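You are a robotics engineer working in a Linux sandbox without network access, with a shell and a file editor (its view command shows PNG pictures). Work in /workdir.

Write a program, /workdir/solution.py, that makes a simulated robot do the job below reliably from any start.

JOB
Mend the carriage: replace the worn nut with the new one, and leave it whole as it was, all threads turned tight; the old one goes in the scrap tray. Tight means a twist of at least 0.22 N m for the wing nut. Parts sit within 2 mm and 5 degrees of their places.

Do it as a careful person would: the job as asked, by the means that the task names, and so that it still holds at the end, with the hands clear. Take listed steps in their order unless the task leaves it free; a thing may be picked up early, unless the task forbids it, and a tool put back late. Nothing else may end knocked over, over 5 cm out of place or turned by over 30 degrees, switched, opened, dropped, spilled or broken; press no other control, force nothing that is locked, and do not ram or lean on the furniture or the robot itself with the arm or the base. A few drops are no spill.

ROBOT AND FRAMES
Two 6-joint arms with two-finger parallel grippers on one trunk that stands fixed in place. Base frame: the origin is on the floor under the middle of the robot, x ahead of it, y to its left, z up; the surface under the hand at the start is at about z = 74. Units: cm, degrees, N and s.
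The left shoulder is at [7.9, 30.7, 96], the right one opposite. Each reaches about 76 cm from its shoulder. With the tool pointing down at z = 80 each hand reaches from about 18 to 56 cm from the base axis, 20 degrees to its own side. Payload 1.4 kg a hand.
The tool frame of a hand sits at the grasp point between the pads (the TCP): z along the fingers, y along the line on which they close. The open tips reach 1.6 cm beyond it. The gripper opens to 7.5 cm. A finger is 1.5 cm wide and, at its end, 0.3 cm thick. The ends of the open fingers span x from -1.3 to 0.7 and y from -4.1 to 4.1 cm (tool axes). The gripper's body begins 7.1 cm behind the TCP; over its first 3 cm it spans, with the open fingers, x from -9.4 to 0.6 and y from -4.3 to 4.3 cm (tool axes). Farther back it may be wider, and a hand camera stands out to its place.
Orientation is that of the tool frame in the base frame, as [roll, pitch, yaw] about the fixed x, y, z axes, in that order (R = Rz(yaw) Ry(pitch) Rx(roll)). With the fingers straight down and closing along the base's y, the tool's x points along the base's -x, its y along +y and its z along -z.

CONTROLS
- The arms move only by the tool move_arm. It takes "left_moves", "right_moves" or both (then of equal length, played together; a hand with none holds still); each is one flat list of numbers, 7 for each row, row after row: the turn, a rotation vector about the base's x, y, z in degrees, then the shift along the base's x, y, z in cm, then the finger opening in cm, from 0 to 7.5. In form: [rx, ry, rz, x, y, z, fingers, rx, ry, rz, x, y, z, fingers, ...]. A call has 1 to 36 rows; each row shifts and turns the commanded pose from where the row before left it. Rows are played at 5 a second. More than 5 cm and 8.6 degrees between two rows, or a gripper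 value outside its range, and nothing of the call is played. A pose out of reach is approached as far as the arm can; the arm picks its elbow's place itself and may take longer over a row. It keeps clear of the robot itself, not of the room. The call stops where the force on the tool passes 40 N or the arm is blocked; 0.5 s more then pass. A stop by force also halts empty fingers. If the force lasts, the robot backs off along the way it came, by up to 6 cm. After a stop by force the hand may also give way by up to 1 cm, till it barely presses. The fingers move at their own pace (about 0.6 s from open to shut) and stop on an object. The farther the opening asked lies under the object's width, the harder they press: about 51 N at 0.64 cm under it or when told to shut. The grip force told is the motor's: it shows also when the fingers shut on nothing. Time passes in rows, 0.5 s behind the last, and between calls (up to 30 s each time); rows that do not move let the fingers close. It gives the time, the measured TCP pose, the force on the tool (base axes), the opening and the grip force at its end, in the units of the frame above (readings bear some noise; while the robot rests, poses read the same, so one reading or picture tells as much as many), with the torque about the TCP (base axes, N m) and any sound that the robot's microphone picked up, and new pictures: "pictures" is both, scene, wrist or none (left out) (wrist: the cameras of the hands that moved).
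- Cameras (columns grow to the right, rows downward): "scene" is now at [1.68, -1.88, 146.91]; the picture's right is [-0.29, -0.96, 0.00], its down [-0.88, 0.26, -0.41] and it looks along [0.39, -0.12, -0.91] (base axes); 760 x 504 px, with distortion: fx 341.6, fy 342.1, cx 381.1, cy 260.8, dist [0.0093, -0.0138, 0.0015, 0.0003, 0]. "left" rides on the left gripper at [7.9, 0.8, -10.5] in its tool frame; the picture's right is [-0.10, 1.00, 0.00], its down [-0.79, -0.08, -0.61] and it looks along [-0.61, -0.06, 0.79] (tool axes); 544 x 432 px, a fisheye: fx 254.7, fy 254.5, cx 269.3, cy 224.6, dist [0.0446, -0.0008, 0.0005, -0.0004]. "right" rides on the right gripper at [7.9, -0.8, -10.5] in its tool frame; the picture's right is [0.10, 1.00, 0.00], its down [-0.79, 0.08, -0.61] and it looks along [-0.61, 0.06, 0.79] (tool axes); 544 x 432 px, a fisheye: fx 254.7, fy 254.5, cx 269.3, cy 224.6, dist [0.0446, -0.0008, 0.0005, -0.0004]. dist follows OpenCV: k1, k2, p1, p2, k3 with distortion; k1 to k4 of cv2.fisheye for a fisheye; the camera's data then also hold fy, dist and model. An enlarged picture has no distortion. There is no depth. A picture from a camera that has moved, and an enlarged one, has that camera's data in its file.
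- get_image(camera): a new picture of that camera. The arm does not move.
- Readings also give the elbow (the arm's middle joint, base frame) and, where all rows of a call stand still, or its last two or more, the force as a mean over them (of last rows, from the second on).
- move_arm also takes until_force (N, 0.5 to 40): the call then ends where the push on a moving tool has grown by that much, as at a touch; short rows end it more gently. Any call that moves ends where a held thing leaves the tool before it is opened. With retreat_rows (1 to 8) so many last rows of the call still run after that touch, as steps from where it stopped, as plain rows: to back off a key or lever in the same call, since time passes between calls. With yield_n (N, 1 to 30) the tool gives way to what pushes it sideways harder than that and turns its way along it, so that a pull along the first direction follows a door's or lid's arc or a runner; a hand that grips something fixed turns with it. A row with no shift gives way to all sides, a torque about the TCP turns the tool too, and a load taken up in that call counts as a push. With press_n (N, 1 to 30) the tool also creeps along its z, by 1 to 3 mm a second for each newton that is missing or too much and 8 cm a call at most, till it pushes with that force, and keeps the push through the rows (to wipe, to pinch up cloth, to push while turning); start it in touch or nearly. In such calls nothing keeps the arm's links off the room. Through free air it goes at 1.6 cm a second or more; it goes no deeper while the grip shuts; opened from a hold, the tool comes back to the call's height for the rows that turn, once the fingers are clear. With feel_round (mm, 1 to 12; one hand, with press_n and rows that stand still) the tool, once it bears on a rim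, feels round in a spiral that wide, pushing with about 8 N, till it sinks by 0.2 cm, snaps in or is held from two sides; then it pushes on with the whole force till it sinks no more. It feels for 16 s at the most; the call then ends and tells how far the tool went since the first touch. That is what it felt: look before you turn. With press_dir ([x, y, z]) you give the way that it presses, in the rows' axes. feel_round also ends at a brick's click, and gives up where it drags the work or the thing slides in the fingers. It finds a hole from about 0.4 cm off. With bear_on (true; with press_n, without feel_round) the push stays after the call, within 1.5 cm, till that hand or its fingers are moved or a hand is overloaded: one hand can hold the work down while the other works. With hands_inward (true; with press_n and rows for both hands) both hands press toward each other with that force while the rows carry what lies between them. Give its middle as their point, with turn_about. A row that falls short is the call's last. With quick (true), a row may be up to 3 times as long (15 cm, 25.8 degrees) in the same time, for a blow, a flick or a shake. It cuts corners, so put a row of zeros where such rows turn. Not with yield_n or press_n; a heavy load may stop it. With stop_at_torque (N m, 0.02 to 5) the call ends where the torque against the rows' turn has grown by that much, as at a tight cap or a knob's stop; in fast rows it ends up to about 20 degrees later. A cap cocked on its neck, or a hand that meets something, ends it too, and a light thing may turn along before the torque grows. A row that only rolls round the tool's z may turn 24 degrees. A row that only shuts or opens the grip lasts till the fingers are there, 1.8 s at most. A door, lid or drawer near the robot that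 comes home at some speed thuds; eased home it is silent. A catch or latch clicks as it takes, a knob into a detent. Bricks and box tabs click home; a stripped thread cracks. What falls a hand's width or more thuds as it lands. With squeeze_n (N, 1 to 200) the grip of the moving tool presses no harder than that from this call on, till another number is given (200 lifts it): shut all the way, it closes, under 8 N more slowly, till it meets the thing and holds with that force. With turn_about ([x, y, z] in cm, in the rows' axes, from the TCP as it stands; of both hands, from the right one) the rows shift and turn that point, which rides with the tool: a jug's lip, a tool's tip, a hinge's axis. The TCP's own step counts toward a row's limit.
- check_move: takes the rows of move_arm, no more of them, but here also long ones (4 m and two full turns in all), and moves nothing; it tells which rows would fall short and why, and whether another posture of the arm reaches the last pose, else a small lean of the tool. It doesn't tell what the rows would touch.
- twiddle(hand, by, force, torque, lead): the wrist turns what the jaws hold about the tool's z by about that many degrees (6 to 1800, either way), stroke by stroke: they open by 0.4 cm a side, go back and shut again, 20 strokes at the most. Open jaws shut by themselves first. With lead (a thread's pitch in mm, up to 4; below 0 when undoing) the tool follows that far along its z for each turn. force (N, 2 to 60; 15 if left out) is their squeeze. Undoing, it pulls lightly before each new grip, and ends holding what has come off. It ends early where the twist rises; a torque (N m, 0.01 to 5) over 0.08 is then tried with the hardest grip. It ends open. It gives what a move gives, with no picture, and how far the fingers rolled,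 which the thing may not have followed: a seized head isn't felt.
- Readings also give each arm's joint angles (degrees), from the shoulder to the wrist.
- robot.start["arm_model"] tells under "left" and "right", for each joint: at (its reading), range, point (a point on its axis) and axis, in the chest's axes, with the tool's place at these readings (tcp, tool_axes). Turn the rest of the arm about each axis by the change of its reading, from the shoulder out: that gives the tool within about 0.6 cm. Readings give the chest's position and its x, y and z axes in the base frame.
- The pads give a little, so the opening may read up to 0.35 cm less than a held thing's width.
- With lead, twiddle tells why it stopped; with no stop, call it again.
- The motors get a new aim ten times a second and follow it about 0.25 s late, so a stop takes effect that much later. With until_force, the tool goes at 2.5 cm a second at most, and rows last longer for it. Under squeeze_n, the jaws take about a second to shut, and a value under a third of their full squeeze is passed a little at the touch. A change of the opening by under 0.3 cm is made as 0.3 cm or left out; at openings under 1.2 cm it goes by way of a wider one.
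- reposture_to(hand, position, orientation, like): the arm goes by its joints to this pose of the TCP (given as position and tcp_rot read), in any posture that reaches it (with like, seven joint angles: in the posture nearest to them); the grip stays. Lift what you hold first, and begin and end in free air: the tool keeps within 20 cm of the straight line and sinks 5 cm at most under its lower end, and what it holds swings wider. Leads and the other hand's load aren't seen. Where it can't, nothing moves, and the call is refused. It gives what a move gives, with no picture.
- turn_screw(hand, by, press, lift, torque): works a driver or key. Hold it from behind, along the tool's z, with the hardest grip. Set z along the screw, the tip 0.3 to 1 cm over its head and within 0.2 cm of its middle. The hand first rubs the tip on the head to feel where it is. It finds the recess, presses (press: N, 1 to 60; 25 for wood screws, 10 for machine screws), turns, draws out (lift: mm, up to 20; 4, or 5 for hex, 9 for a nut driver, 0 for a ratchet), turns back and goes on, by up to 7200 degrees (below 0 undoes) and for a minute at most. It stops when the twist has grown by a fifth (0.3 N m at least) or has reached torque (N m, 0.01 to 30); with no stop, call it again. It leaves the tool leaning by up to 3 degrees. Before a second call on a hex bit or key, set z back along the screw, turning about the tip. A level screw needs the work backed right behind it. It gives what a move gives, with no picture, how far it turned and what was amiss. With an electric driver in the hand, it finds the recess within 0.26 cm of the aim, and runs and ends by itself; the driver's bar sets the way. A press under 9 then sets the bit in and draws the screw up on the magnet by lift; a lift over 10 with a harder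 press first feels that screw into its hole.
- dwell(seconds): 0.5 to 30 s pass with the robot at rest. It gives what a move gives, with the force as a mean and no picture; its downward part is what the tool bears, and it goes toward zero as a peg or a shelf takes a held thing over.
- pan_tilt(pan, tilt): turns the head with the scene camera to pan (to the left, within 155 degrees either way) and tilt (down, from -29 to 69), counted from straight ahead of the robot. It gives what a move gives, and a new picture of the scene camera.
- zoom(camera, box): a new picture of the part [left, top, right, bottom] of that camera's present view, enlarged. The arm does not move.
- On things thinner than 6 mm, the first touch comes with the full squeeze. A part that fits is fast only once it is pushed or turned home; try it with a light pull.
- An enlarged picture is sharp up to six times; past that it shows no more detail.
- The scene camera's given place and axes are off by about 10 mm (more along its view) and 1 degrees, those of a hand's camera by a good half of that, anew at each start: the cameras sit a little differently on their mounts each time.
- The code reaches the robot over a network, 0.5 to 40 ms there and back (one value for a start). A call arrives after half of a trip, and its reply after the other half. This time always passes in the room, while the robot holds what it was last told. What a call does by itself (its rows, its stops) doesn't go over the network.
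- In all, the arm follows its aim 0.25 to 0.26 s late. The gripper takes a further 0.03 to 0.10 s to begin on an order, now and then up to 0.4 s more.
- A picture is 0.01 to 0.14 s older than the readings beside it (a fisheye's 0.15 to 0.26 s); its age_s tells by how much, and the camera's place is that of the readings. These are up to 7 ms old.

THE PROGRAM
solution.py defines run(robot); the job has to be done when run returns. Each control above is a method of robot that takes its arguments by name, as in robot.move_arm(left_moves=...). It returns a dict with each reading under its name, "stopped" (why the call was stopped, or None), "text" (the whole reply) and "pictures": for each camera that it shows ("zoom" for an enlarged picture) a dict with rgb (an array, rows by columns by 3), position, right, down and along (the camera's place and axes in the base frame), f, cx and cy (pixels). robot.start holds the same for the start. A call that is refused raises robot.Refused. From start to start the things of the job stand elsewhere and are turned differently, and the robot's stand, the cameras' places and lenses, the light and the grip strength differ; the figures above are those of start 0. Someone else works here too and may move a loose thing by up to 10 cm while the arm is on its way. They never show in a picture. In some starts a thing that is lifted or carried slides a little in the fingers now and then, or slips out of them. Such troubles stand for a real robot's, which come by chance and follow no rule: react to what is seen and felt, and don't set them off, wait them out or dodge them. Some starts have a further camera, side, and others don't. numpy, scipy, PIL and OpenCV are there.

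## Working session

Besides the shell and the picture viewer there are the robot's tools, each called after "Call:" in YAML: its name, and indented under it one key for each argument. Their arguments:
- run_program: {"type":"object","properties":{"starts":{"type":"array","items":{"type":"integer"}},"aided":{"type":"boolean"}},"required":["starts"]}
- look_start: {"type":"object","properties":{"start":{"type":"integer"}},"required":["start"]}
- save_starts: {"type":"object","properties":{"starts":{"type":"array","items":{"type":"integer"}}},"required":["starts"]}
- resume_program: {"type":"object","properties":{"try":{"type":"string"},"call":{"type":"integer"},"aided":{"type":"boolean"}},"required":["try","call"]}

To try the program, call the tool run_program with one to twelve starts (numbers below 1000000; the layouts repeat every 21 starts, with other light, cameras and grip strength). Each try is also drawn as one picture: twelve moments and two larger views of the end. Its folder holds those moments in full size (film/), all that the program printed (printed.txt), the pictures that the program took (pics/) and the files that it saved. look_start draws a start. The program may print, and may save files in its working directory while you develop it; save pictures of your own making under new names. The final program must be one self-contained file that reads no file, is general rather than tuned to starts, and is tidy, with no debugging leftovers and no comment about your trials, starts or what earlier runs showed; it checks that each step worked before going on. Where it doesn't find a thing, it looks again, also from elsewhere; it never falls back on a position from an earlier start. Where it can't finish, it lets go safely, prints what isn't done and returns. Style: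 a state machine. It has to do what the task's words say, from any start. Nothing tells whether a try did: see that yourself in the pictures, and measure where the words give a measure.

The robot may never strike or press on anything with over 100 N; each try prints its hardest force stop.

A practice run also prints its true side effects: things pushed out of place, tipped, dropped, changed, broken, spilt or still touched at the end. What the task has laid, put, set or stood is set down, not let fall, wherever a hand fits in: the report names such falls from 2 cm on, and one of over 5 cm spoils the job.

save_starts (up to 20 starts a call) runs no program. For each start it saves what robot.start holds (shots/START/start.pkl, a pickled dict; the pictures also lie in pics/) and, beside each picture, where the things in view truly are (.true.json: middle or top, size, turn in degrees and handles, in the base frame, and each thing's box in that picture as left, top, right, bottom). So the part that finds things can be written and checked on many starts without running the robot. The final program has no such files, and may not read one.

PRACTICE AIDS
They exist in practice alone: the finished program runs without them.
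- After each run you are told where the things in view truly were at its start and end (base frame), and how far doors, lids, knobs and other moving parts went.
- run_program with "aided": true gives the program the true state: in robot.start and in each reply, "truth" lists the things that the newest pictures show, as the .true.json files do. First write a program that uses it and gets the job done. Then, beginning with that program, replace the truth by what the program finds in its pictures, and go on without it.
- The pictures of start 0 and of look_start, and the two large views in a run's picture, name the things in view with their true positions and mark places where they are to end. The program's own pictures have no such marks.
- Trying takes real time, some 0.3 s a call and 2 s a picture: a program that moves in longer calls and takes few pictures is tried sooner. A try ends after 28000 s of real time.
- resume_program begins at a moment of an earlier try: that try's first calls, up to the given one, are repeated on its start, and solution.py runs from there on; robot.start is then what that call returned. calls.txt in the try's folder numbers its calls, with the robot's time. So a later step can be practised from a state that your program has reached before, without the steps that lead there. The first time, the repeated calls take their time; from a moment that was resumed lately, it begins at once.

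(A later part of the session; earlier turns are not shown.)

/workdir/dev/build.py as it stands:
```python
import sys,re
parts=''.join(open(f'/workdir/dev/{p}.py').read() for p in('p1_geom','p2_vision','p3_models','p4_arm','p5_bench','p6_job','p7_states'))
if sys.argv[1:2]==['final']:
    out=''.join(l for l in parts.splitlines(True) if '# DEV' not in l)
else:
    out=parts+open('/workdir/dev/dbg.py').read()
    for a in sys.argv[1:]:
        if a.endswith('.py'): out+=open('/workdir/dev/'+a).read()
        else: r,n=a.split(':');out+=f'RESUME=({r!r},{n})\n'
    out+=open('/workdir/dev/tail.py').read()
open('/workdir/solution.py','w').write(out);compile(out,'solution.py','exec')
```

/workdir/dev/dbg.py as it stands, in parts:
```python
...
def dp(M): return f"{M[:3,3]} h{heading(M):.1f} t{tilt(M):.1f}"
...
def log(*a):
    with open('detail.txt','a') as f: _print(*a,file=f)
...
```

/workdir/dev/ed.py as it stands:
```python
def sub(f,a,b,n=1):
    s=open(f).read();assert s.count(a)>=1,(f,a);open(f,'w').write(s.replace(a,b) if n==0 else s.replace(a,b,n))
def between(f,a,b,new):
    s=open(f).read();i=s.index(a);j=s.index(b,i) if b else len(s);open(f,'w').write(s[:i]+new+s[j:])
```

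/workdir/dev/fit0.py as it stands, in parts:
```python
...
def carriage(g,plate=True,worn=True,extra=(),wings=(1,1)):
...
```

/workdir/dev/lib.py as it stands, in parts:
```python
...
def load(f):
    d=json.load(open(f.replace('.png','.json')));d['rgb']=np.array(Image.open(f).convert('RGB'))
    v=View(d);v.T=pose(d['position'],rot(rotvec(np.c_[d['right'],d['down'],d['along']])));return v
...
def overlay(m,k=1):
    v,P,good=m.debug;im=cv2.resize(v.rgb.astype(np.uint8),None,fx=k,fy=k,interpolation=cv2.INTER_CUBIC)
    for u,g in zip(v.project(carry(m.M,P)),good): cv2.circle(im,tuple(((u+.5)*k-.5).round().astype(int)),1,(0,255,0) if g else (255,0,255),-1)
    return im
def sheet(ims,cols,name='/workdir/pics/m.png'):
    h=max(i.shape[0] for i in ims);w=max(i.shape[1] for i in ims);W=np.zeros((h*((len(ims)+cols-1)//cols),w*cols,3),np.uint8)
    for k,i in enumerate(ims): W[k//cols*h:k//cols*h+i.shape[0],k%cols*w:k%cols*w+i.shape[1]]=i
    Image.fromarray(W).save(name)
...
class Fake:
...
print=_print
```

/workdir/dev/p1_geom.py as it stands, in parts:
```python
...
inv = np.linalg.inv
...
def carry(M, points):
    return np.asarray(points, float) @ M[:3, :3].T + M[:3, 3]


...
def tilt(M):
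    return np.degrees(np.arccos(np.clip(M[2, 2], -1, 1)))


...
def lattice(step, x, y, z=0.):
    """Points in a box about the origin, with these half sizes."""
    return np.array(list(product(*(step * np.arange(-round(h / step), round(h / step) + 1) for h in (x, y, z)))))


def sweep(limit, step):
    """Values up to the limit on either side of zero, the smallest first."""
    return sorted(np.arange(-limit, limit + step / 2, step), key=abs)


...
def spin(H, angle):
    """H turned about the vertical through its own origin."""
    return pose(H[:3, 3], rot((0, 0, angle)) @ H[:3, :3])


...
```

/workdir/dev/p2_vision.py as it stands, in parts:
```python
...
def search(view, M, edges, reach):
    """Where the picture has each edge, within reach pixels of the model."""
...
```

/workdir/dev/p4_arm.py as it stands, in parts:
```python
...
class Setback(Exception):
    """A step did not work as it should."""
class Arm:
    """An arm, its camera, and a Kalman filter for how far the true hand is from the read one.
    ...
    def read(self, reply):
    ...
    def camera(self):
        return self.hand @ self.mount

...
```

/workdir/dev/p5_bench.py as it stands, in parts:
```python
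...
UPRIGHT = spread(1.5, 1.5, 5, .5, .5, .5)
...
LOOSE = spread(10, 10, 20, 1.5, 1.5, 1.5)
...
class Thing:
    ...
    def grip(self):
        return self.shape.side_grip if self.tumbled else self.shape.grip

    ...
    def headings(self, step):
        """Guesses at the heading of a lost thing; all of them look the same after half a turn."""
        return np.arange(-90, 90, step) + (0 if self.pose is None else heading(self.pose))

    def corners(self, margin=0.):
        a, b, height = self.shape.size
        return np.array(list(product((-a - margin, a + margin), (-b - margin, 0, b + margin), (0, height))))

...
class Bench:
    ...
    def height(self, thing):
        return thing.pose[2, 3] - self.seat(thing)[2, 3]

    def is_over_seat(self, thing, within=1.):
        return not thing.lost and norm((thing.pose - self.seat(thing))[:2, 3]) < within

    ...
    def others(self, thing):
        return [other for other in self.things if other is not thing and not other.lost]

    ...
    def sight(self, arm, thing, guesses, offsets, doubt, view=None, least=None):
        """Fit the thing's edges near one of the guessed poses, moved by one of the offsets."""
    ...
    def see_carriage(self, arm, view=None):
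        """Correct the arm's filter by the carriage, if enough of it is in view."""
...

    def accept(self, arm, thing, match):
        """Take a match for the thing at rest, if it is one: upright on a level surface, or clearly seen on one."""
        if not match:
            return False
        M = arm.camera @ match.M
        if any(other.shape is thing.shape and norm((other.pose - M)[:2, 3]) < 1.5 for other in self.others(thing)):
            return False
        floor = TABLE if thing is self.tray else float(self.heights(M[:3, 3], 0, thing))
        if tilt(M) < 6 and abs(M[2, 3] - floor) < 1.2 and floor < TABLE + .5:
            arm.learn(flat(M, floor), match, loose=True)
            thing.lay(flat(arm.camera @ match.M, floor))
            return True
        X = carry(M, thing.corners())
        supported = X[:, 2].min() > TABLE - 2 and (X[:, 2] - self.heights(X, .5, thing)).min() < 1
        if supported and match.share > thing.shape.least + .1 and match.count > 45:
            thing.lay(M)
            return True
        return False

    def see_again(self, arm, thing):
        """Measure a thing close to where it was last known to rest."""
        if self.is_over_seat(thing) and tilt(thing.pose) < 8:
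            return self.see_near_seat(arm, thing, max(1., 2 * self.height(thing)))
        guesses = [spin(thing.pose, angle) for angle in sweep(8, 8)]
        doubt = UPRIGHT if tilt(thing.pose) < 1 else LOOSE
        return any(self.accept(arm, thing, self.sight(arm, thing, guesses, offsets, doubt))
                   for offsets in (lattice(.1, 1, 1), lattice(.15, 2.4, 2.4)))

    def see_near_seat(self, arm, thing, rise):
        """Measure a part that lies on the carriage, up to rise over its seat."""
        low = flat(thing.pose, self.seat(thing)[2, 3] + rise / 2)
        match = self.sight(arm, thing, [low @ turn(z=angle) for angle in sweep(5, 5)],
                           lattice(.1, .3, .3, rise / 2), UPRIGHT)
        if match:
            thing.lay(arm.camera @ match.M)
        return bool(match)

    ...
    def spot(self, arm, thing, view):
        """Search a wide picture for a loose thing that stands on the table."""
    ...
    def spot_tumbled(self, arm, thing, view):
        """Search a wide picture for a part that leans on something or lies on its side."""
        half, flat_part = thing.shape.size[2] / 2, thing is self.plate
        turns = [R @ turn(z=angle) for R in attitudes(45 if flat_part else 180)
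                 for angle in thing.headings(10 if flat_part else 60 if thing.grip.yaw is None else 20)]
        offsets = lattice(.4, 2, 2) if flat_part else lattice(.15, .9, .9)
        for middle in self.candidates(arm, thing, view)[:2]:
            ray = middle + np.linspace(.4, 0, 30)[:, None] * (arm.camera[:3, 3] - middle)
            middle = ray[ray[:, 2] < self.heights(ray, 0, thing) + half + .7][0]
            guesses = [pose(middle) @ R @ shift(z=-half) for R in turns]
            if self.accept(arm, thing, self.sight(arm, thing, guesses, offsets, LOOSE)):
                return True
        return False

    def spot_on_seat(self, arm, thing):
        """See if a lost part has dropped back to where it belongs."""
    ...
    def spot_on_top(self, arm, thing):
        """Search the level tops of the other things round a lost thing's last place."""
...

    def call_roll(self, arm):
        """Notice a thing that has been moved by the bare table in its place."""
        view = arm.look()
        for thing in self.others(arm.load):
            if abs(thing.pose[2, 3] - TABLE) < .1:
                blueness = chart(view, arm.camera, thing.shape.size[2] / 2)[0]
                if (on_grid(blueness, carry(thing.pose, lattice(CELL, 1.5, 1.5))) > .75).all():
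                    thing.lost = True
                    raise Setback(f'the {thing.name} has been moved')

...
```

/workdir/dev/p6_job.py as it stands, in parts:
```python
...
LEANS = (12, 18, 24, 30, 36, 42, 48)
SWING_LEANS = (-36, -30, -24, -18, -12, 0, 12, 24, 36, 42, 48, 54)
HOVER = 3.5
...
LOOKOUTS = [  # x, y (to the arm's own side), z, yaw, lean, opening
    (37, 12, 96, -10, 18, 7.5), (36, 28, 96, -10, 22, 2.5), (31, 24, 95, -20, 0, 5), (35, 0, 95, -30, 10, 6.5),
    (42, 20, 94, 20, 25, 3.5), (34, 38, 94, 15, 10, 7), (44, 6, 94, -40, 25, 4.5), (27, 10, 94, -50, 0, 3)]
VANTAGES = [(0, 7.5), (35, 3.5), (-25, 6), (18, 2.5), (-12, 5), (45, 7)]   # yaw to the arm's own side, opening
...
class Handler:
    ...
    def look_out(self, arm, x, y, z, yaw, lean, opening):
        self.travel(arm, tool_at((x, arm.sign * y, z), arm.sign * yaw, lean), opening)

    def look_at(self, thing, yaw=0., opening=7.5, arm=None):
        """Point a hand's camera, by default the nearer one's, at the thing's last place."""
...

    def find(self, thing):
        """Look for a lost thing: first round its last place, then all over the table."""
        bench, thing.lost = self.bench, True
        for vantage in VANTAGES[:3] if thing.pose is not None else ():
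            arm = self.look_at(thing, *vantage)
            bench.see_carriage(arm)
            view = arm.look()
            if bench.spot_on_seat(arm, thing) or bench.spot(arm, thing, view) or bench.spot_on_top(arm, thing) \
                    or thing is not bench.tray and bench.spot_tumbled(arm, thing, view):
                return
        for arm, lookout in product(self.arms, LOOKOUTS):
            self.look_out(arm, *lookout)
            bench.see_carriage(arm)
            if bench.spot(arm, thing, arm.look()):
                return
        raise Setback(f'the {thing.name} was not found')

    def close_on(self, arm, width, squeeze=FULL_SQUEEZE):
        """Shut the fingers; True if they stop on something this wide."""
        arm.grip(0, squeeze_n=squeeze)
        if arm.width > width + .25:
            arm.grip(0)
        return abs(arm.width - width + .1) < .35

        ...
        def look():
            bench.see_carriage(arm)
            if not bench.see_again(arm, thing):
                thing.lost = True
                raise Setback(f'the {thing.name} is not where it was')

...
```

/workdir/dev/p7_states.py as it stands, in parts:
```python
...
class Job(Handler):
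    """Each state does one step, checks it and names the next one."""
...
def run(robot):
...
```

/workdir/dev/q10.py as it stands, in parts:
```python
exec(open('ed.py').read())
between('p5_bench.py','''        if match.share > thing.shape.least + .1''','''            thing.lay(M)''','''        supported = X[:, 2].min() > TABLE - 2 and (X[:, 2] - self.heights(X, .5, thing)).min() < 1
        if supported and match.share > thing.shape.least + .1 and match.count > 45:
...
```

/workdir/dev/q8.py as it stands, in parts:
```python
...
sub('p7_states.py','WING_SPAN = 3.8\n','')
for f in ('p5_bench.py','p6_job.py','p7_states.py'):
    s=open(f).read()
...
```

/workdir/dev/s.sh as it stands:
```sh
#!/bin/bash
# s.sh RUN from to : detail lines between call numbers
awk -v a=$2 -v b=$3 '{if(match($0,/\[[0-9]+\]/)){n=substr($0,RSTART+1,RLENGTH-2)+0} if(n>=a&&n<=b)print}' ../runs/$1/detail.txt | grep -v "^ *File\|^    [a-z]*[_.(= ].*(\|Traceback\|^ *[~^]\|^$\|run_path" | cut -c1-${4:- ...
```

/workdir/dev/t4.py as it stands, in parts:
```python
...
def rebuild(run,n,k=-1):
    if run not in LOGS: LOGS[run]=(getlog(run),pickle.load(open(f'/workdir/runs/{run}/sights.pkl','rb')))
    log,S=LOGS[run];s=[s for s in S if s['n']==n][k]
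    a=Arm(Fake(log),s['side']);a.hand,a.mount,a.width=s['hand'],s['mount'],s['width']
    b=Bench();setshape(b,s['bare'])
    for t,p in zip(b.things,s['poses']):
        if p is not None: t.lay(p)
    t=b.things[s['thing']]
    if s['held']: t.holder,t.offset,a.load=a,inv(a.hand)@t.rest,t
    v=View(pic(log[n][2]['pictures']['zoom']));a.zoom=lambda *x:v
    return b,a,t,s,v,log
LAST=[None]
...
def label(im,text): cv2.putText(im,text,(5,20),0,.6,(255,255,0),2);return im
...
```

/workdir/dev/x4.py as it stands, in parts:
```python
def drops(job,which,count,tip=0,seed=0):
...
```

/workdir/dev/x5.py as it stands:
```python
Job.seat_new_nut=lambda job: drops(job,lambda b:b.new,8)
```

View /workdir/pics/m.png

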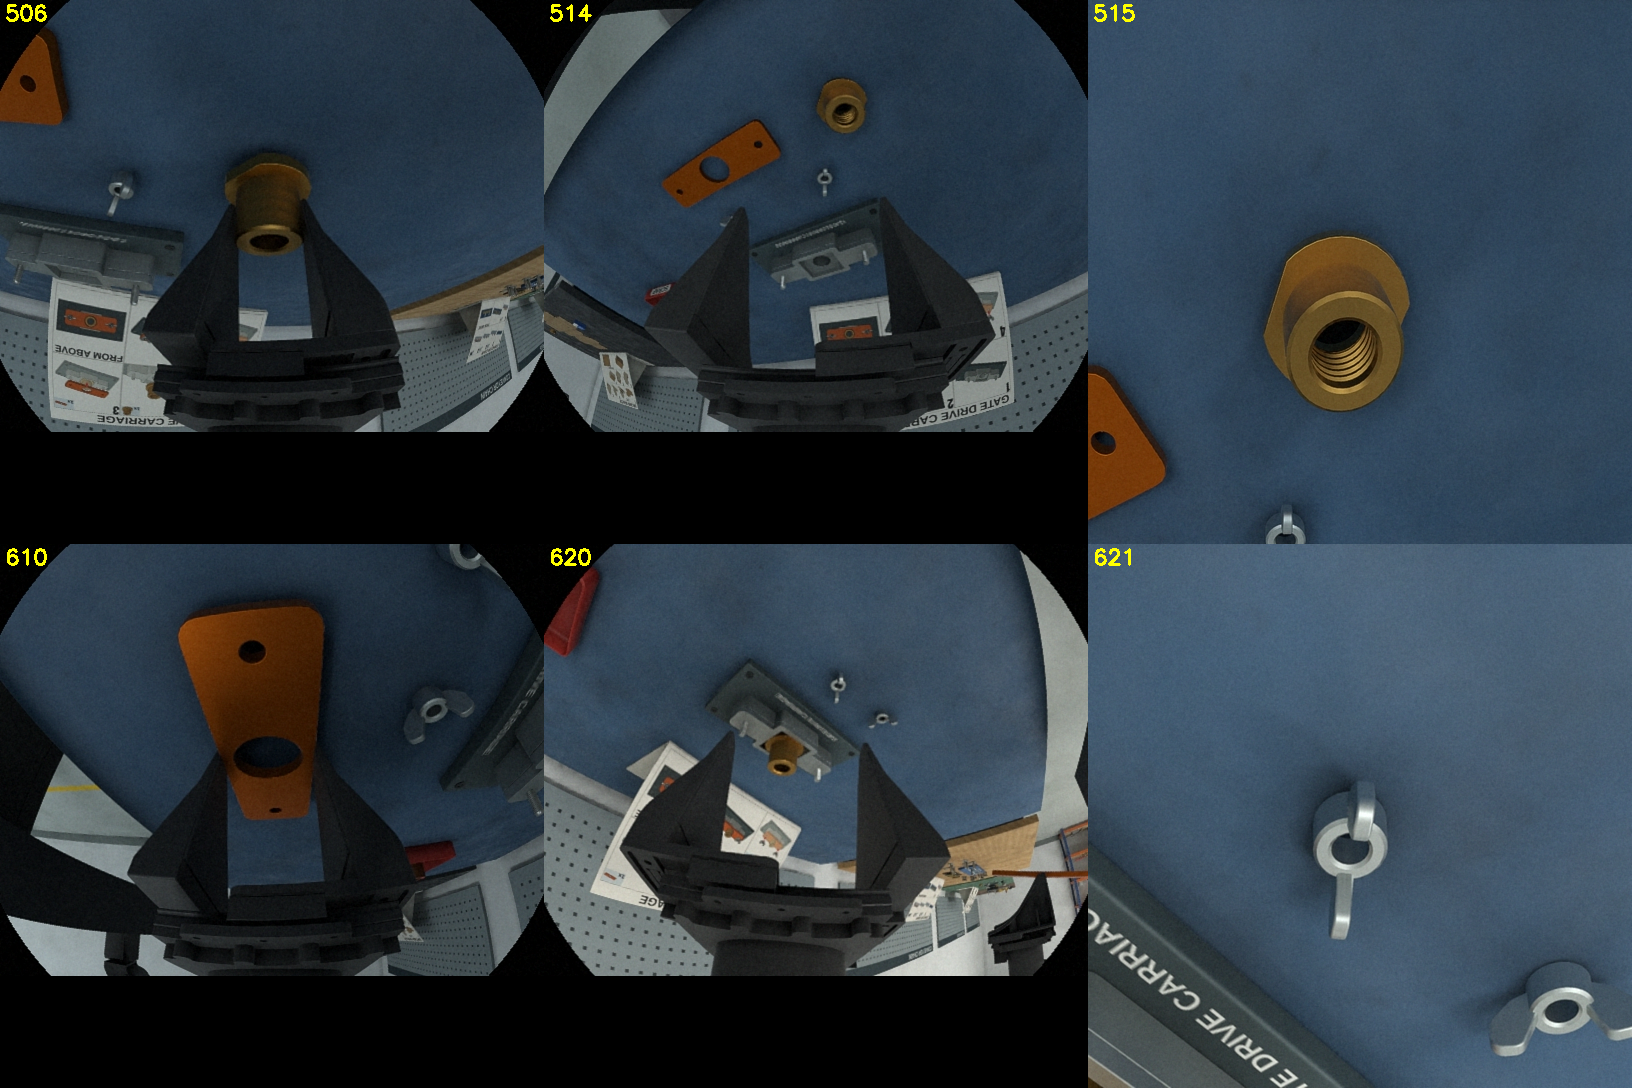

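```bash
cd /workdir/dev && python3 - <<'E'
s=open('t4.py').read()
s=s.replace("a=Arm(Fake(log),s['side'])","a=Arm(starter(run,log),s['side'])").replace("LOGS={}","""LOGS={}
def starter(run,log):
    if 'arm_model' in log[0][2]: return Fake(log)
    class R: start=pickle.load(open(sorted(glob.glob('/workdir/runs/*_'+run.split('_')[1]+'/state_0.pkl'))[-1],'rb'))['start']
    return R""")
open('t4.py','w').write(s)
E
python3 t4.py 034_start192:68 034_start192:73 034_start192:86 034_start192:104 034_start192:109 034_start192:122 && echo ok
```

```text
Traceback (most recent call last):
  File "/workdir/dev/t4.py", line 26, in <module>
    run,*n=arg.split(':');b,a,t,s,v,log=rebuild(run,*map(int,n))
                                        ~~~~~~~^^^^^^^^^^^^^^^^^
  File "/workdir/dev/t4.py", line 12, in rebuild
    a=Arm(starter(run,log),s['side']);a.hand,a.mount,a.width=s['hand'],s['mount'],s['width']
          ~~~~~~~^^^^^^^^^
  File "/workdir/dev/t4.py", line 6, in starter
    if 'arm_model' in log[0][2]: return Fake(log)
                                        ~~~~^^^^^
  File "<string>", line 39, in __init__
  File "<string>", line 37, in pic
KeyError: 'file'
```

```bash
cd /workdir/dev && sed -i "s/if 'arm_model' in log\[0\]\[2\]: return Fake(log)/if os.path.exists('\/workdir\/runs\/'+run+'\/state_0.pkl'): return Fake(log)/" t4.py && python3 t4.py 034_start192:68 034_start192:73 034_start192:86 034_start192:104 034_start192:109 034_start192:122 && echo ok
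```

```text
ok
```

View /workdir/pics/m.png

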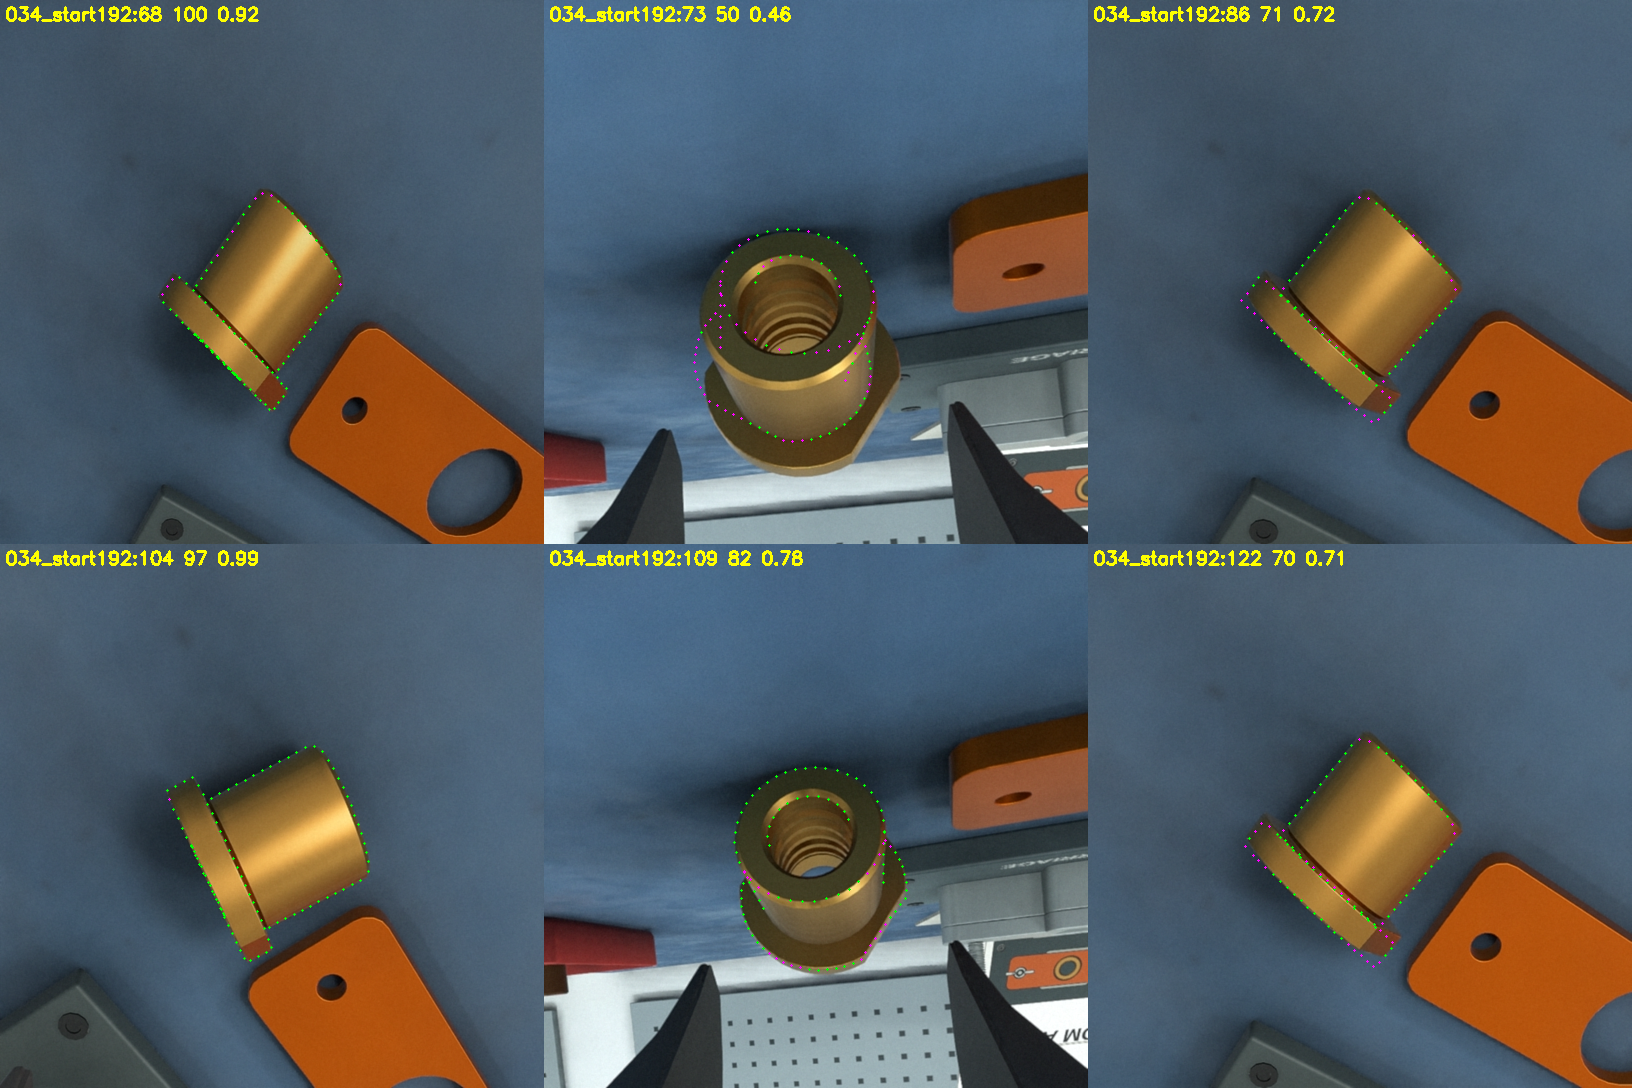

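```bash
cd /workdir/dev && cat > q11.py <<'E'
exec(open('ed.py').read())
between('p5_bench.py','    def see_again(','    def see_near_seat','''    def see_again(self, arm, thing):
        """Measure a thing close to where it was last known to rest."""
        guesses = [spin(thing.pose, angle) for angle in sweep(8, 8)]
        if tilt(thing.pose) > 8:
            return self.accept(arm, thing, self.sight(arm, thing, guesses, lattice(.15, 1.5, 1.5, 1.2), LOOSE), 0)
        if self.is_over_seat(thing):
            return self.see_near_seat(arm, thing, max(1., 2 * self.height(thing)))
        return any(self.accept(arm, thing, self.sight(arm, thing, guesses, offsets, UPRIGHT), 0)
                   for offsets in (lattice(.1, 1, 1), lattice(.15, 2.4, 2.4)))

''')
sub('p5_bench.py','def accept(self, arm, thing, match):','def accept(self, arm, thing, match, margin=.1):')
sub('p5_bench.py','thing.shape.least + .1','thing.shape.least + margin')
sub('p5_bench.py','thing.headings(10 if flat_part else 60 if thing.grip.yaw is None else 20)','thing.headings(10 if flat_part else 20)')
sub('p6_job.py','SWING_LEANS = (-36, -30, -24, -18, -12, 0, 12, 24, 36, 42, 48, 54)','SWING_LEANS = (-30, -24, -18, -12, 0, 12, 24, 36, 42, 48)')
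E
python3 q11.py; cat > t23.py <<'E'
# redo find-type sightings with current code: RUN:n ...
exec(open('t4.py').read().split("if __name__")[0])
ims=[]
for arg in sys.argv[1:]:
    run,n,mode=arg.split(':');b,a,t,s,v,log=rebuild(run,int(n));t0=time.time()
    if mode=='again': ok=b.see_again(a,t)
    else:
        half=t.shape.size[2]/2;middle=carry(s['guesses'][0],(0,0,half));t.lost=True
        b.candidates=lambda *x:[middle];ok=b.spot_tumbled(a,t,None)
    m=LAST[0];print(arg,ok,m.count,round(m.share,2),dp(inv(b.carriage.pose)@a.camera@m.M),round(time.time()-t0,1))
    ims.append(label(overlay(m),f'{arg} {m.count} {m.share:.2f}'))
sheet(ims,3)
E
python3 t23.py 034_start192:{68,86,95,122,131,140}:any 034_start192:{73,109,145}:again
```

```text
034_start192:68:any False 100 0.92 [-10.66 -11.25   2.08] h-61.1 t102.1 8.7
034_start192:86:any False 74 0.75 [-10.63 -11.47   2.91] h42.8 t108.4 9.1
034_start192:95:any False 81 0.74 [-10.44 -11.39   2.32] h-68.5 t106.6 9.5
034_start192:122:any False 70 0.71 [-10.61 -11.47   2.84] h76.0 t108.8 9.7
034_start192:131:any False 84 0.76 [-10.41 -11.38   2.19] h-65.2 t106.1 10.2
034_start192:140:any True 95 0.87 [-10.62 -11.23   2.05] h89.1 t102.7 9.1
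034_start192:73:again True 81 0.76 [-10.94 -11.5    3.13] h-130.7 t106.8 1.0
034_start192:109:again True 82 0.79 [-10.87 -11.51   3.1 ] h41.0 t106.6 0.5
034_start192:145:again True 80 0.77 [-10.83 -11.48   3.12] h42.4 t106.7 0.5
```

```bash
cd /workdir/dev && cat > q12.py <<'E'
exec(open('ed.py').read())
sub('p5_bench.py','X = carry(M, thing.corners())\n        supported','X = carry(M, thing.corners(-.6))\n        supported')
sub('p5_bench.py','self.sight(arm, thing, guesses, offsets, LOOSE)):','self.sight(arm, thing, guesses, offsets, LOOSE), 0):')
E
python3 q12.py; python3 build.py x4.py x5.py 032_start192:401
```

```text
(no output)
```

Call:
resume_program:
  try: "032_start192"
  call: 401
  aided: true

```text
start 192: the program ran to its end; ended at 727 s after 75 calls; force stops 0; side effects: none; picture: runs/035_start192/film.png
truly, at the start (base frame, cm): new nut middle [52.7, 20.8, 76.0], turned -151.0 degrees; keeper plate middle [48.5, -3.0, 78.4], turned -90.0 degrees; wing nut middle [48.5, 3.4, 79.9], turned -90.0 degrees; wing nut middle [48.5, -9.4, 79.9], turned -90.0 degrees; worn nut middle [48.5, -3.0, 79.2], turned -90.0 degrees; scrap tray top [51.0, -39.0, 74.4], turned -93.0 degrees; scrap tray middle [51.0, -39.0, 75.4], turned -93.0 degrees
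truly, at the end (base frame, cm): new nut middle [43.6, 13.2, 76.0], turned -178.0 degrees; keeper plate middle [37.0, -2.4, 74.4], turned -90.0 degrees; wing nut middle [45.2, 16.8, 75.1], turned -30.0 degrees; wing nut middle [49.3, -20.2, 75.1], turned -168.0 degrees; worn nut middle [51.5, -39.1, 76.4], turned -122.0 degrees; scrap tray top [51.0, -39.0, 74.4], turned -93.0 degrees; scrap tray middle [51.0, -39.0, 75.4], turned -93.0 degrees; leaflet middle [73.8, 8.9, 87.3], turned -107.0 degrees
DROP 0 new nut at call 21 from [-4.21 10.08  6.59] h98.0 t0.6
  setback in recover the new nut is not where it was 38
  setback in recover the new nut is not where it was 56
  setback in recover the new nut is not where it was 75
STOPPED
```

```bash
cd /workdir/dev && ./s.sh 035_start192 20 75 | grep -v "INSERT" | head -40; python3 t4.py 035_start192:{29,33,37,38} 2>&1 | tail -1
```

```text
  [29] l new nut 15 0.23 [-0.53  1.28  2.87] h11.2 t3.0  [([43.6, 13.2, 76.0], -178.0, 97)]
  [30] l new nut 33 0.32 [-4.74 16.18  0.02] h97.4 t0.0  [([43.6, 13.2, 76.0], -178.0, 97)]
  [31] l new nut 45 0.42 [-11.52   3.54   0.64] h68.1 t5.4  [([43.6, 13.2, 76.0], -178.0, 97)]
  [32] l new nut 43 0.46 [-3.22  1.01  1.11] h2.5 t2.6  [([43.6, 13.2, 76.0], -178.0, 97)]
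  [33] l new nut 36 0.40 [-2.75  1.72  4.35] h179.6 t1.7  [([43.6, 13.2, 76.0], -178.0, 97)]
  [34] l new nut 103 0.94 [-4.55 14.12  1.89] h-123.4 t97.7  [([43.6, 13.2, 76.0], -178.0, 97)]
PLAN new nut (-78.0, 'left', 48, -88, '[33.84 13.84 77.44] h45.0 t150.0')
  [38] l new nut 60 0.71 [-4.87 14.24  2.56] h-88.5 t104.7  [([43.6, 13.2, 76.0], -178.0, 97)]
  setback in recover the new nut is not where it was 38
  [45] l new nut 31 0.31 [-4.02 15.77 -0.21] h-174.6 t0.3  [([43.6, 13.2, 76.0], -178.0, 97)]
  [46] l new nut 42 0.39 [-11.51   3.92   0.48] h-68.6 t6.3  [([43.6, 13.2, 76.0], -178.0, 97)]
  [47] l new nut 25 0.28 [0.31 8.39 0.85] h-165.5 t5.3  [([43.6, 13.2, 76.0], -178.0, 97)]
  [48] l new nut 28 0.28 [-0.58  6.13  4.28] h178.8 t1.8  [([43.6, 13.2, 76.0], -178.0, 97)]
  [49] l new nut 83 0.97 [-4.74 14.17  2.27] h-101.4 t97.8  [([43.6, 13.2, 76.0], -178.0, 97)]
PLAN new nut (-78.0, 'left', 48, -88, '[33.84 13.84 77.44] h45.0 t150.0')
  [53] l new nut 63 0.74 [-4.8  14.2   2.25] h-98.7 t98.3  [([43.6, 13.2, 76.0], -178.0, 97)]
  [56] l new nut 51 0.62 [-4.81 14.19  2.19] h-10.9 t98.1  [([43.6, 13.2, 76.0], -178.0, 97)]
  setback in recover the new nut is not where it was 56
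  [64] l new nut 33 0.33 [-3.92 15.66 -0.47] h-173.8 t0.5  [([43.6, 13.2, 76.0], -178.0, 97)]
  [65] l new nut 42 0.39 [-11.53   3.98   0.56] h-81.1 t6.5  [([43.6, 13.2, 76.0], -178.0, 97)]
  [66] l new nut 27 0.28 [-0.1   8.25  1.17] h-158.6 t5.0  [([43.6, 13.2, 76.0], -178.0, 97)]
  [67] l new nut 26 0.25 [-0.49  6.05  4.11] h178.8 t1.9  [([43.6, 13.2, 76.0], -178.0, 97)]
  [68] l new nut 86 0.95 [-4.76 14.18  2.29] h-101.5 t97.7  [([43.6, 13.2, 76.0], -178.0, 97)]
PLAN new nut (-78.0, 'left', 48, -88, '[33.84 13.84 77.44] h45.0 t150.0')
  [72] l new nut 62 0.73 [-4.81 14.18  2.26] h-96.9 t98.7  [([43.6, 13.2, 76.0], -178.0, 97)]
  [75] l new nut 60 0.69 [-4.83 14.15  2.21] h-68.9 t97.9  [([43.6, 13.2, 76.0], -178.0, 97)]
  setback in recover the new nut is not where it was 75
STOPPED
IndexError: list index out of range
```

```bash
cd /workdir/dev && python3 t4.py 035_start192:{34,38,53,56,72,75} && echo ok
```

```text
ok
```

View /workdir/pics/m.png

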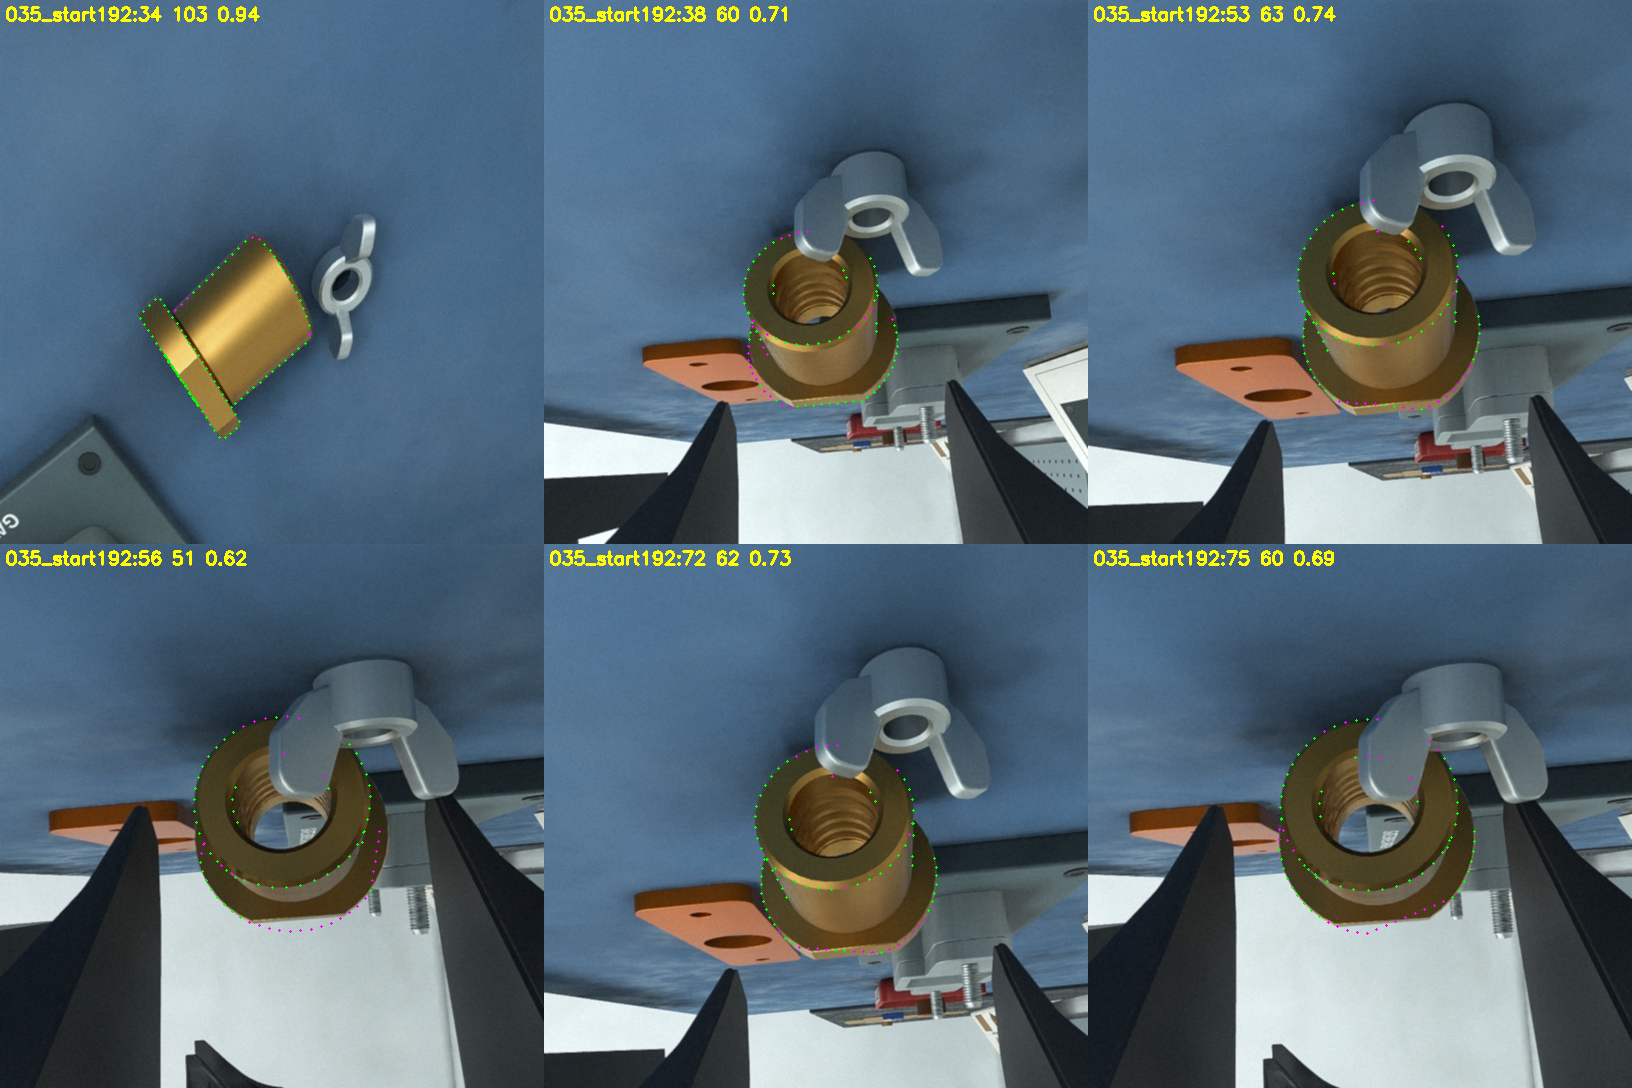

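```bash
cd /workdir/dev && cat > q13.py <<'E'
exec(open('ed.py').read())
sub('p5_bench.py','''            return self.accept(arm, thing, self.sight(arm, thing, guesses, lattice(.15, 1.5, 1.5, 1.2), LOOSE), 0)
''','''            match = self.sight(arm, thing, guesses, lattice(.15, 1.5, 1.5, 1.2), LOOSE, least=.55)
            return self.accept(arm, thing, match, 0)
''')
sub('p5_bench.py','def accept(self, arm, thing, match, margin=.1):','def accept(self, arm, thing, match, least=.82):')
sub('p5_bench.py','match.share > thing.shape.least + margin','match.share > least')
E
python3 q13.py; sed -n '/def accept/,/def see_again/p' p5_bench.py;  python3 build.py x4.py x5.py 032_start192:401
```

```text
    def accept(self, arm, thing, match, least=.82):
        """Take a match for the thing at rest, if it is one: upright on a level surface, or clearly seen on one."""
        if not match:
            return False
        M = arm.camera @ match.M
        if any(other.shape is thing.shape and norm((other.pose - M)[:2, 3]) < 1.5 for other in self.others(thing)):
            return False
        floor = TABLE if thing is self.tray else float(self.heights(M[:3, 3], 0, thing))
        if tilt(M) < 6 and abs(M[2, 3] - floor) < 1.2 and floor < TABLE + .5:
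            arm.learn(flat(M, floor), match, loose=True)
            thing.lay(flat(arm.camera @ match.M, floor))
            return True
        X = carry(M, thing.corners(-.6))
        supported = X[:, 2].min() > TABLE - 2 and (X[:, 2] - self.heights(X, .5, thing)).min() < 1
        if supported and match.share > least and match.count > 45:
            thing.lay(M)
            return True
        return False

    def see_again(self, arm, thing):
```

Call:
resume_program:
  try: "032_start192"
  call: 401
  aided: true

```text
start 192: the program ran to its end; ended at 1271 s after 598 calls; force stops 0; side effects: none; picture: runs/036_start192/film.png
truly, at the start (base frame, cm): new nut middle [52.7, 20.8, 76.0], turned -151.0 degrees; keeper plate middle [48.5, -3.0, 78.4], turned -90.0 degrees; wing nut middle [48.5, 3.4, 79.9], turned -90.0 degrees; wing nut middle [48.5, -9.4, 79.9], turned -90.0 degrees; worn nut middle [48.5, -3.0, 79.2], turned -90.0 degrees; scrap tray top [51.0, -39.0, 74.4], turned -93.0 degrees; scrap tray middle [51.0, -39.0, 75.4], turned -93.0 degrees
truly, at the end (base frame, cm): new nut middle [33.8, -25.9, 76.0], turned 150.0 degrees; keeper plate middle [36.9, -2.4, 74.4], turned -90.0 degrees; wing nut middle [46.3, 16.5, 74.8], turned -7.0 degrees; wing nut middle [49.7, -21.1, 75.1], turned -100.0 degrees; worn nut middle [51.5, -39.1, 76.4], turned -122.0 degrees; scrap tray top [51.0, -39.0, 74.4], turned -93.0 degrees; scrap tray middle [51.0, -39.0, 75.4], turned -93.0 degrees
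DROP 0 new nut at call 25 from [-1.07  8.08  8.69] h103.8 t0.5
  recovered at 42 [40.31 20.06 74.  ] h74.1 t0.0 [([40.7, 20.7, 76.0], 164.0, 0)]
DROP 1 new nut at call 58 from [-6.73 11.9   3.89] h89.7 t0.3
  recovered at 66 [38.52 11.07 74.  ] h88.9 t0.0 [([38.9, 11.7, 76.0], 179.0, 0)]
DROP 2 new nut at call 83 from [-6.89  1.26  6.79] h69.2 t0.4
  recovered at 97 [40.02 -2.12 74.6 ] h60.5 t13.5 [([41.0, -1.5, 76.5], 150.0, 13)]
DROP 3 new nut at call 117 from [-7.69  3.17  3.09] h69.5 t0.6
  recovered at 130 [40.19 -0.48 74.63] h59.1 t12.8 [([41.1, 0.1, 76.5], 148.0, 12)]
DROP 4 new nut at call 154 from [-2.89  1.42  6.95] h68.2 t0.4
  recovered at 222 [33.63 13.12 74.  ] h118.4 t0.0 [([34.0, 13.7, 76.0], -151.0, 0)]
DROP 5 new nut at call 241 from [-0.84 11.95  5.94] h132.2 t0.2
  recovered at 250 [46.97 10.59 74.  ] h133.2 t0.0 [([47.4, 11.2, 76.0], -137.0, 0)]
DROP 6 new nut at call 269 from [-8.91 -1.4   2.75] h109.6 t0.1
  recovered at 283 [40.14 -5.55 74.57] h108.3 t12.9 [([41.1, -4.9, 76.5], -161.0, 13)]
DROP 7 new nut at call 303 from [ 0.44 -9.88  7.87] h134.6 t1.1
  setback in recover the new nut was not found 402
  setback in recover the new nut was not found 500
  setback in recover the new nut was not found 598
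STOPPED
```

```bash
cd /workdir/dev && ./s.sh 036_start192 154 222 | grep -v "INSERT\| 0\.[0-4][0-9] " | head -30; echo;  ./s.sh 036_start192 303 402 | grep -v "INSERT" | head -40;
```

```text
  [167] r new nut 55 0.53 [-2.17 -1.13  4.55] h146.1 t4.9  [([40.3, -1.4, 76.5], 87.0, 88)]
  [168] r new nut 68 0.62 [-5.81  0.83  3.25] h116.3 t103.2  [([40.3, -1.4, 76.5], 87.0, 88)]
  [186] r new nut 46 0.51 [-3.57 -0.86  0.97] h157.3 t4.3  [([40.3, -1.4, 76.5], 87.0, 88)]
  [188] r new nut 80 0.94 [-6.25  1.26  2.47] h63.1 t88.1  [([40.3, -1.4, 76.5], 87.0, 88)]
PLAN new nut (-78.0, 'left', 48, -10, '[33.84 13.84 77.44] h45.0 t150.0')
  [193] l new nut 91 0.90 [-6.31  1.07  2.64] h64.0 t89.1  [([40.3, -1.4, 76.5], 87.0, 88)]
  [196] l new nut 81 0.74 [-6.06  1.02  2.57] h62.6 t88.1  [([40.3, -1.4, 76.5], 87.0, 88)]
  [222] l new nut 94 0.89 [-14.46  16.68  -0.02] h118.6 t0.2  [([34.0, 13.7, 76.0], -151.0, 0)]
  recovered at 222 [33.63 13.12 74.  ] h118.4 t0.0 [([34.0, 13.7, 76.0], -151.0, 0)]

  [310] r new nut 19 0.22 [-0.72 -0.85  3.01] h-0.1 t3.7  [([33.8, -25.9, 76.0], 150.0, 97)]
  [311] r new nut 33 0.31 [-10.86  -2.01   0.98] h140.2 t7.2  [([33.8, -25.9, 76.0], 150.0, 97)]
  [312] r new nut 44 0.46 [-2.93 -3.25  0.95] h-179.3 t2.6  [([33.8, -25.9, 76.0], 150.0, 97)]
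  [313] r new nut 46 0.43 [-1.88 -2.46  3.93] h179.5 t4.7  [([33.8, -25.9, 76.0], 150.0, 97)]
  [318] r new nut 18 0.25 [-0.68  0.27  2.67] h90.4 t3.9  [([33.8, -25.9, 76.0], 150.0, 97)]
  [319] r new nut 19 0.17 [-10.61  -5.     0.89] h148.2 t1.3  [([33.8, -25.9, 76.0], 150.0, 97)]
  [320] r new nut 42 0.42 [-3.02 -2.06  1.28] h179.2 t3.7  [([33.8, -25.9, 76.0], 150.0, 97)]
  [321] r new nut 49 0.46 [-1.83 -1.12  3.7 ] h178.2 t5.4  [([33.8, -25.9, 76.0], 150.0, 97)]
  [326] r new nut 24 0.39 [-0.01  1.06  5.12] h2.8 t0.9  [([33.8, -25.9, 76.0], 150.0, 97)]
  [327] r new nut 45 0.42 [-10.71  -2.81   0.81] h158.3 t6.0  [([33.8, -25.9, 76.0], 150.0, 97)]
  [328] r new nut 45 0.52 [-2.88 -0.37  1.31] h-178.6 t6.1  [([33.8, -25.9, 76.0], 150.0, 97)]
  [329] r new nut 32 0.34 [-1.58 -1.66  4.18] h-179.4 t3.3  [([33.8, -25.9, 76.0], 150.0, 97)]
  [335] l new nut 42 0.38 [-15.05 -23.31   0.15] h104.2 t0.8  [([33.8, -25.9, 76.0], 150.0, 97)]
  [339] l new nut 21 0.19 [  1.38 -24.89   0.06] h44.6 t0.2  [([33.8, -25.9, 76.0], 150.0, 97)]
  [343] l new nut 45 0.41 [-15.63 -22.6    0.19] h104.6 t0.7  [([33.8, -25.9, 76.0], 150.0, 97)]
  [348] l new nut 29 0.27 [-14.97 -25.47   0.12] h145.3 t0.2  [([33.8, -25.9, 76.0], 150.0, 97)]
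  [351] l carriage 265 1.00 off [ 0.41  0.03  0.32  0.18  0.37 -0.42]
  [360] l new nut 49 0.45 [-14.93 -22.88  -0.03] h137.5 t0.5  [([33.8, -25.9, 76.0], 150.0, 97)]
  [370] r new nut 34 0.32 [-14.24 -23.92  -0.47] h152.4 t0.8  [([33.8, -25.9, 76.0], 150.0, 97)]
  [373] r carriage 268 1.00 off [-0.27  0.05 -0.11  0.02 -0.28 -0.19]
  [375] r new nut 30 0.28 [-14.88 -22.62  -0.  ] h49.1 t0.6  [([33.8, -25.9, 76.0], 150.0, 97)]
  [378] r carriage 55 1.00 off [-0.23  0.35  0.07 -0.32  0.05 -0.11]
  [380] r new nut 39 0.38 [-14.21 -22.7   -0.61] h165.6 t1.3  [([33.8, -25.9, 76.0], 150.0, 97)]
  [383] r carriage 298 0.99 off [ 0.47  0.01 -0.06  0.03  0.29  0.08]
  [387] r carriage 278 1.00 off [-0.22  0.01 -0.27  0.11 -0.32 -0.16]
  [389] r new nut 28 0.31 [-14.93 -23.99  -0.02] h166.3 t0.7  [([33.8, -25.9, 76.0], 150.0, 97)]
  [393] r new nut 35 0.33 [-14.72 -22.94  -0.32] h64.9 t0.9  [([33.8, -25.9, 76.0], 150.0, 97)]
  [402] r new nut 40 0.37 [-13.86 -23.75  -0.23] h59.1 t1.3  [([33.8, -25.9, 76.0], 150.0, 97)]
  setback in recover the new nut was not found 402
```

```bash
cd /workdir/dev && cat > q14.py <<'E'
exec(open('ed.py').read())
between('p6_job.py','    def find(','    def close_on','''    def find(self, thing):
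        """Look for a lost thing: first round its last place, then all over the table."""
        bench, thing.lost = self.bench, True
        for vantage in VANTAGES[:3] if thing.pose is not None else ():
            if bench.search(self.look_at(thing, *vantage), thing, close=True):
                return
        for arm, lookout in product(self.arms, LOOKOUTS):
            self.look_out(arm, *lookout)
            if bench.search(arm, thing, close=False):
                return
        raise Setback(f'the {thing.name} was not found')

''')
sub('p5_bench.py','''    def call_roll(''','''    def search(self, arm, thing, close):
        """Try every way of spotting a lost thing; close to its last place, also on top of the others."""
        self.see_carriage(arm)
        view = arm.look()
        return (close and self.spot_on_seat(arm, thing) or self.spot(arm, thing, view)
                or close and self.spot_on_top(arm, thing)
                or thing is not self.tray and self.spot_tumbled(arm, thing, view))

    def call_roll(''')
E
python3 q14.py; cat > x5.py <<'E'
Job.seat_new_nut=lambda job: drops(job,lambda b:b.wings[1],8,tip=35)
E
python3 build.py x4.py x5.py 032_start192:401
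```

```text
(no output)
```

Call:
resume_program:
  try: "032_start192"
  call: 401
  aided: true

```text
start 192: the program ran to its end; ended at 1582 s after 638 calls; force stops 0; side effects: none; picture: runs/037_start192/film.png
truly, at the start (base frame, cm): new nut middle [52.7, 20.8, 76.0], turned -151.0 degrees; keeper plate middle [48.5, -3.0, 78.4], turned -90.0 degrees; wing nut middle [48.5, 3.4, 79.9], turned -90.0 degrees; wing nut middle [48.5, -9.4, 79.9], turned -90.0 degrees; worn nut middle [48.5, -3.0, 79.2], turned -90.0 degrees; scrap tray top [51.0, -39.0, 74.4], turned -93.0 degrees; scrap tray middle [51.0, -39.0, 75.4], turned -93.0 degrees
truly, at the end (base frame, cm): new nut middle [52.7, 20.8, 76.0], turned -151.0 degrees; keeper plate middle [30.5, 3.2, 74.4], turned -90.0 degrees; wing nut middle [37.4, -6.6, 74.8], turned 162.0 degrees; wing nut middle [49.3, -20.2, 75.1], turned -168.0 degrees; worn nut middle [51.5, -39.1, 76.4], turned -122.0 degrees; scrap tray top [51.0, -39.0, 74.4], turned -93.0 degrees; scrap tray middle [51.0, -39.0, 75.4], turned -93.0 degrees
DROP 0 wing nut at call 17 from [-8.47  8.75  3.57] h-110.7 t34.5
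  setback in recover the wing nut is not where it was 34
  setback in recover the wing nut is not where it was 50
  recovered at 91 [34.4  13.89 74.  ] h52.1 t0.0 [([34.8, 14.5, 75.1], 142.0, 0)]
DROP 1 wing nut at call 105 from [-12.36  -4.7    4.47] h44.2 t35.3
  recovered at 114 [35.91 -8.33 74.12] h44.2 t2.9 [([36.5, -7.8, 75.1], 133.0, 0)]
DROP 2 wing nut at call 133 from [-12.33  -5.8    4.37] h40.3 t34.9
  setback in recover the wing nut is not where it was 174
  recovered at 208 [ 44.18 -37.4   74.  ] h10.7 t0.0 [([49.3, -20.2, 75.1], -168.0, 0)]
  setback the wing nut is not where it was 214
  setback the wing nut is not where it was 257
seat_new_nut: the wing nut was not found
  at call 349
seat_new_nut: the wing nut is not where it was
  at call 377
seat_new_nut: the wing nut was not found
  at call 474
seat_new_nut: the wing nut is not where it was
  at call 521
seat_new_nut: the wing nut is not where it was
  at call 562
seat_new_nut: the wing nut is not where it was
  at call 606
  setback the wing nut is not where it was 630
no plan
STOPPED
```

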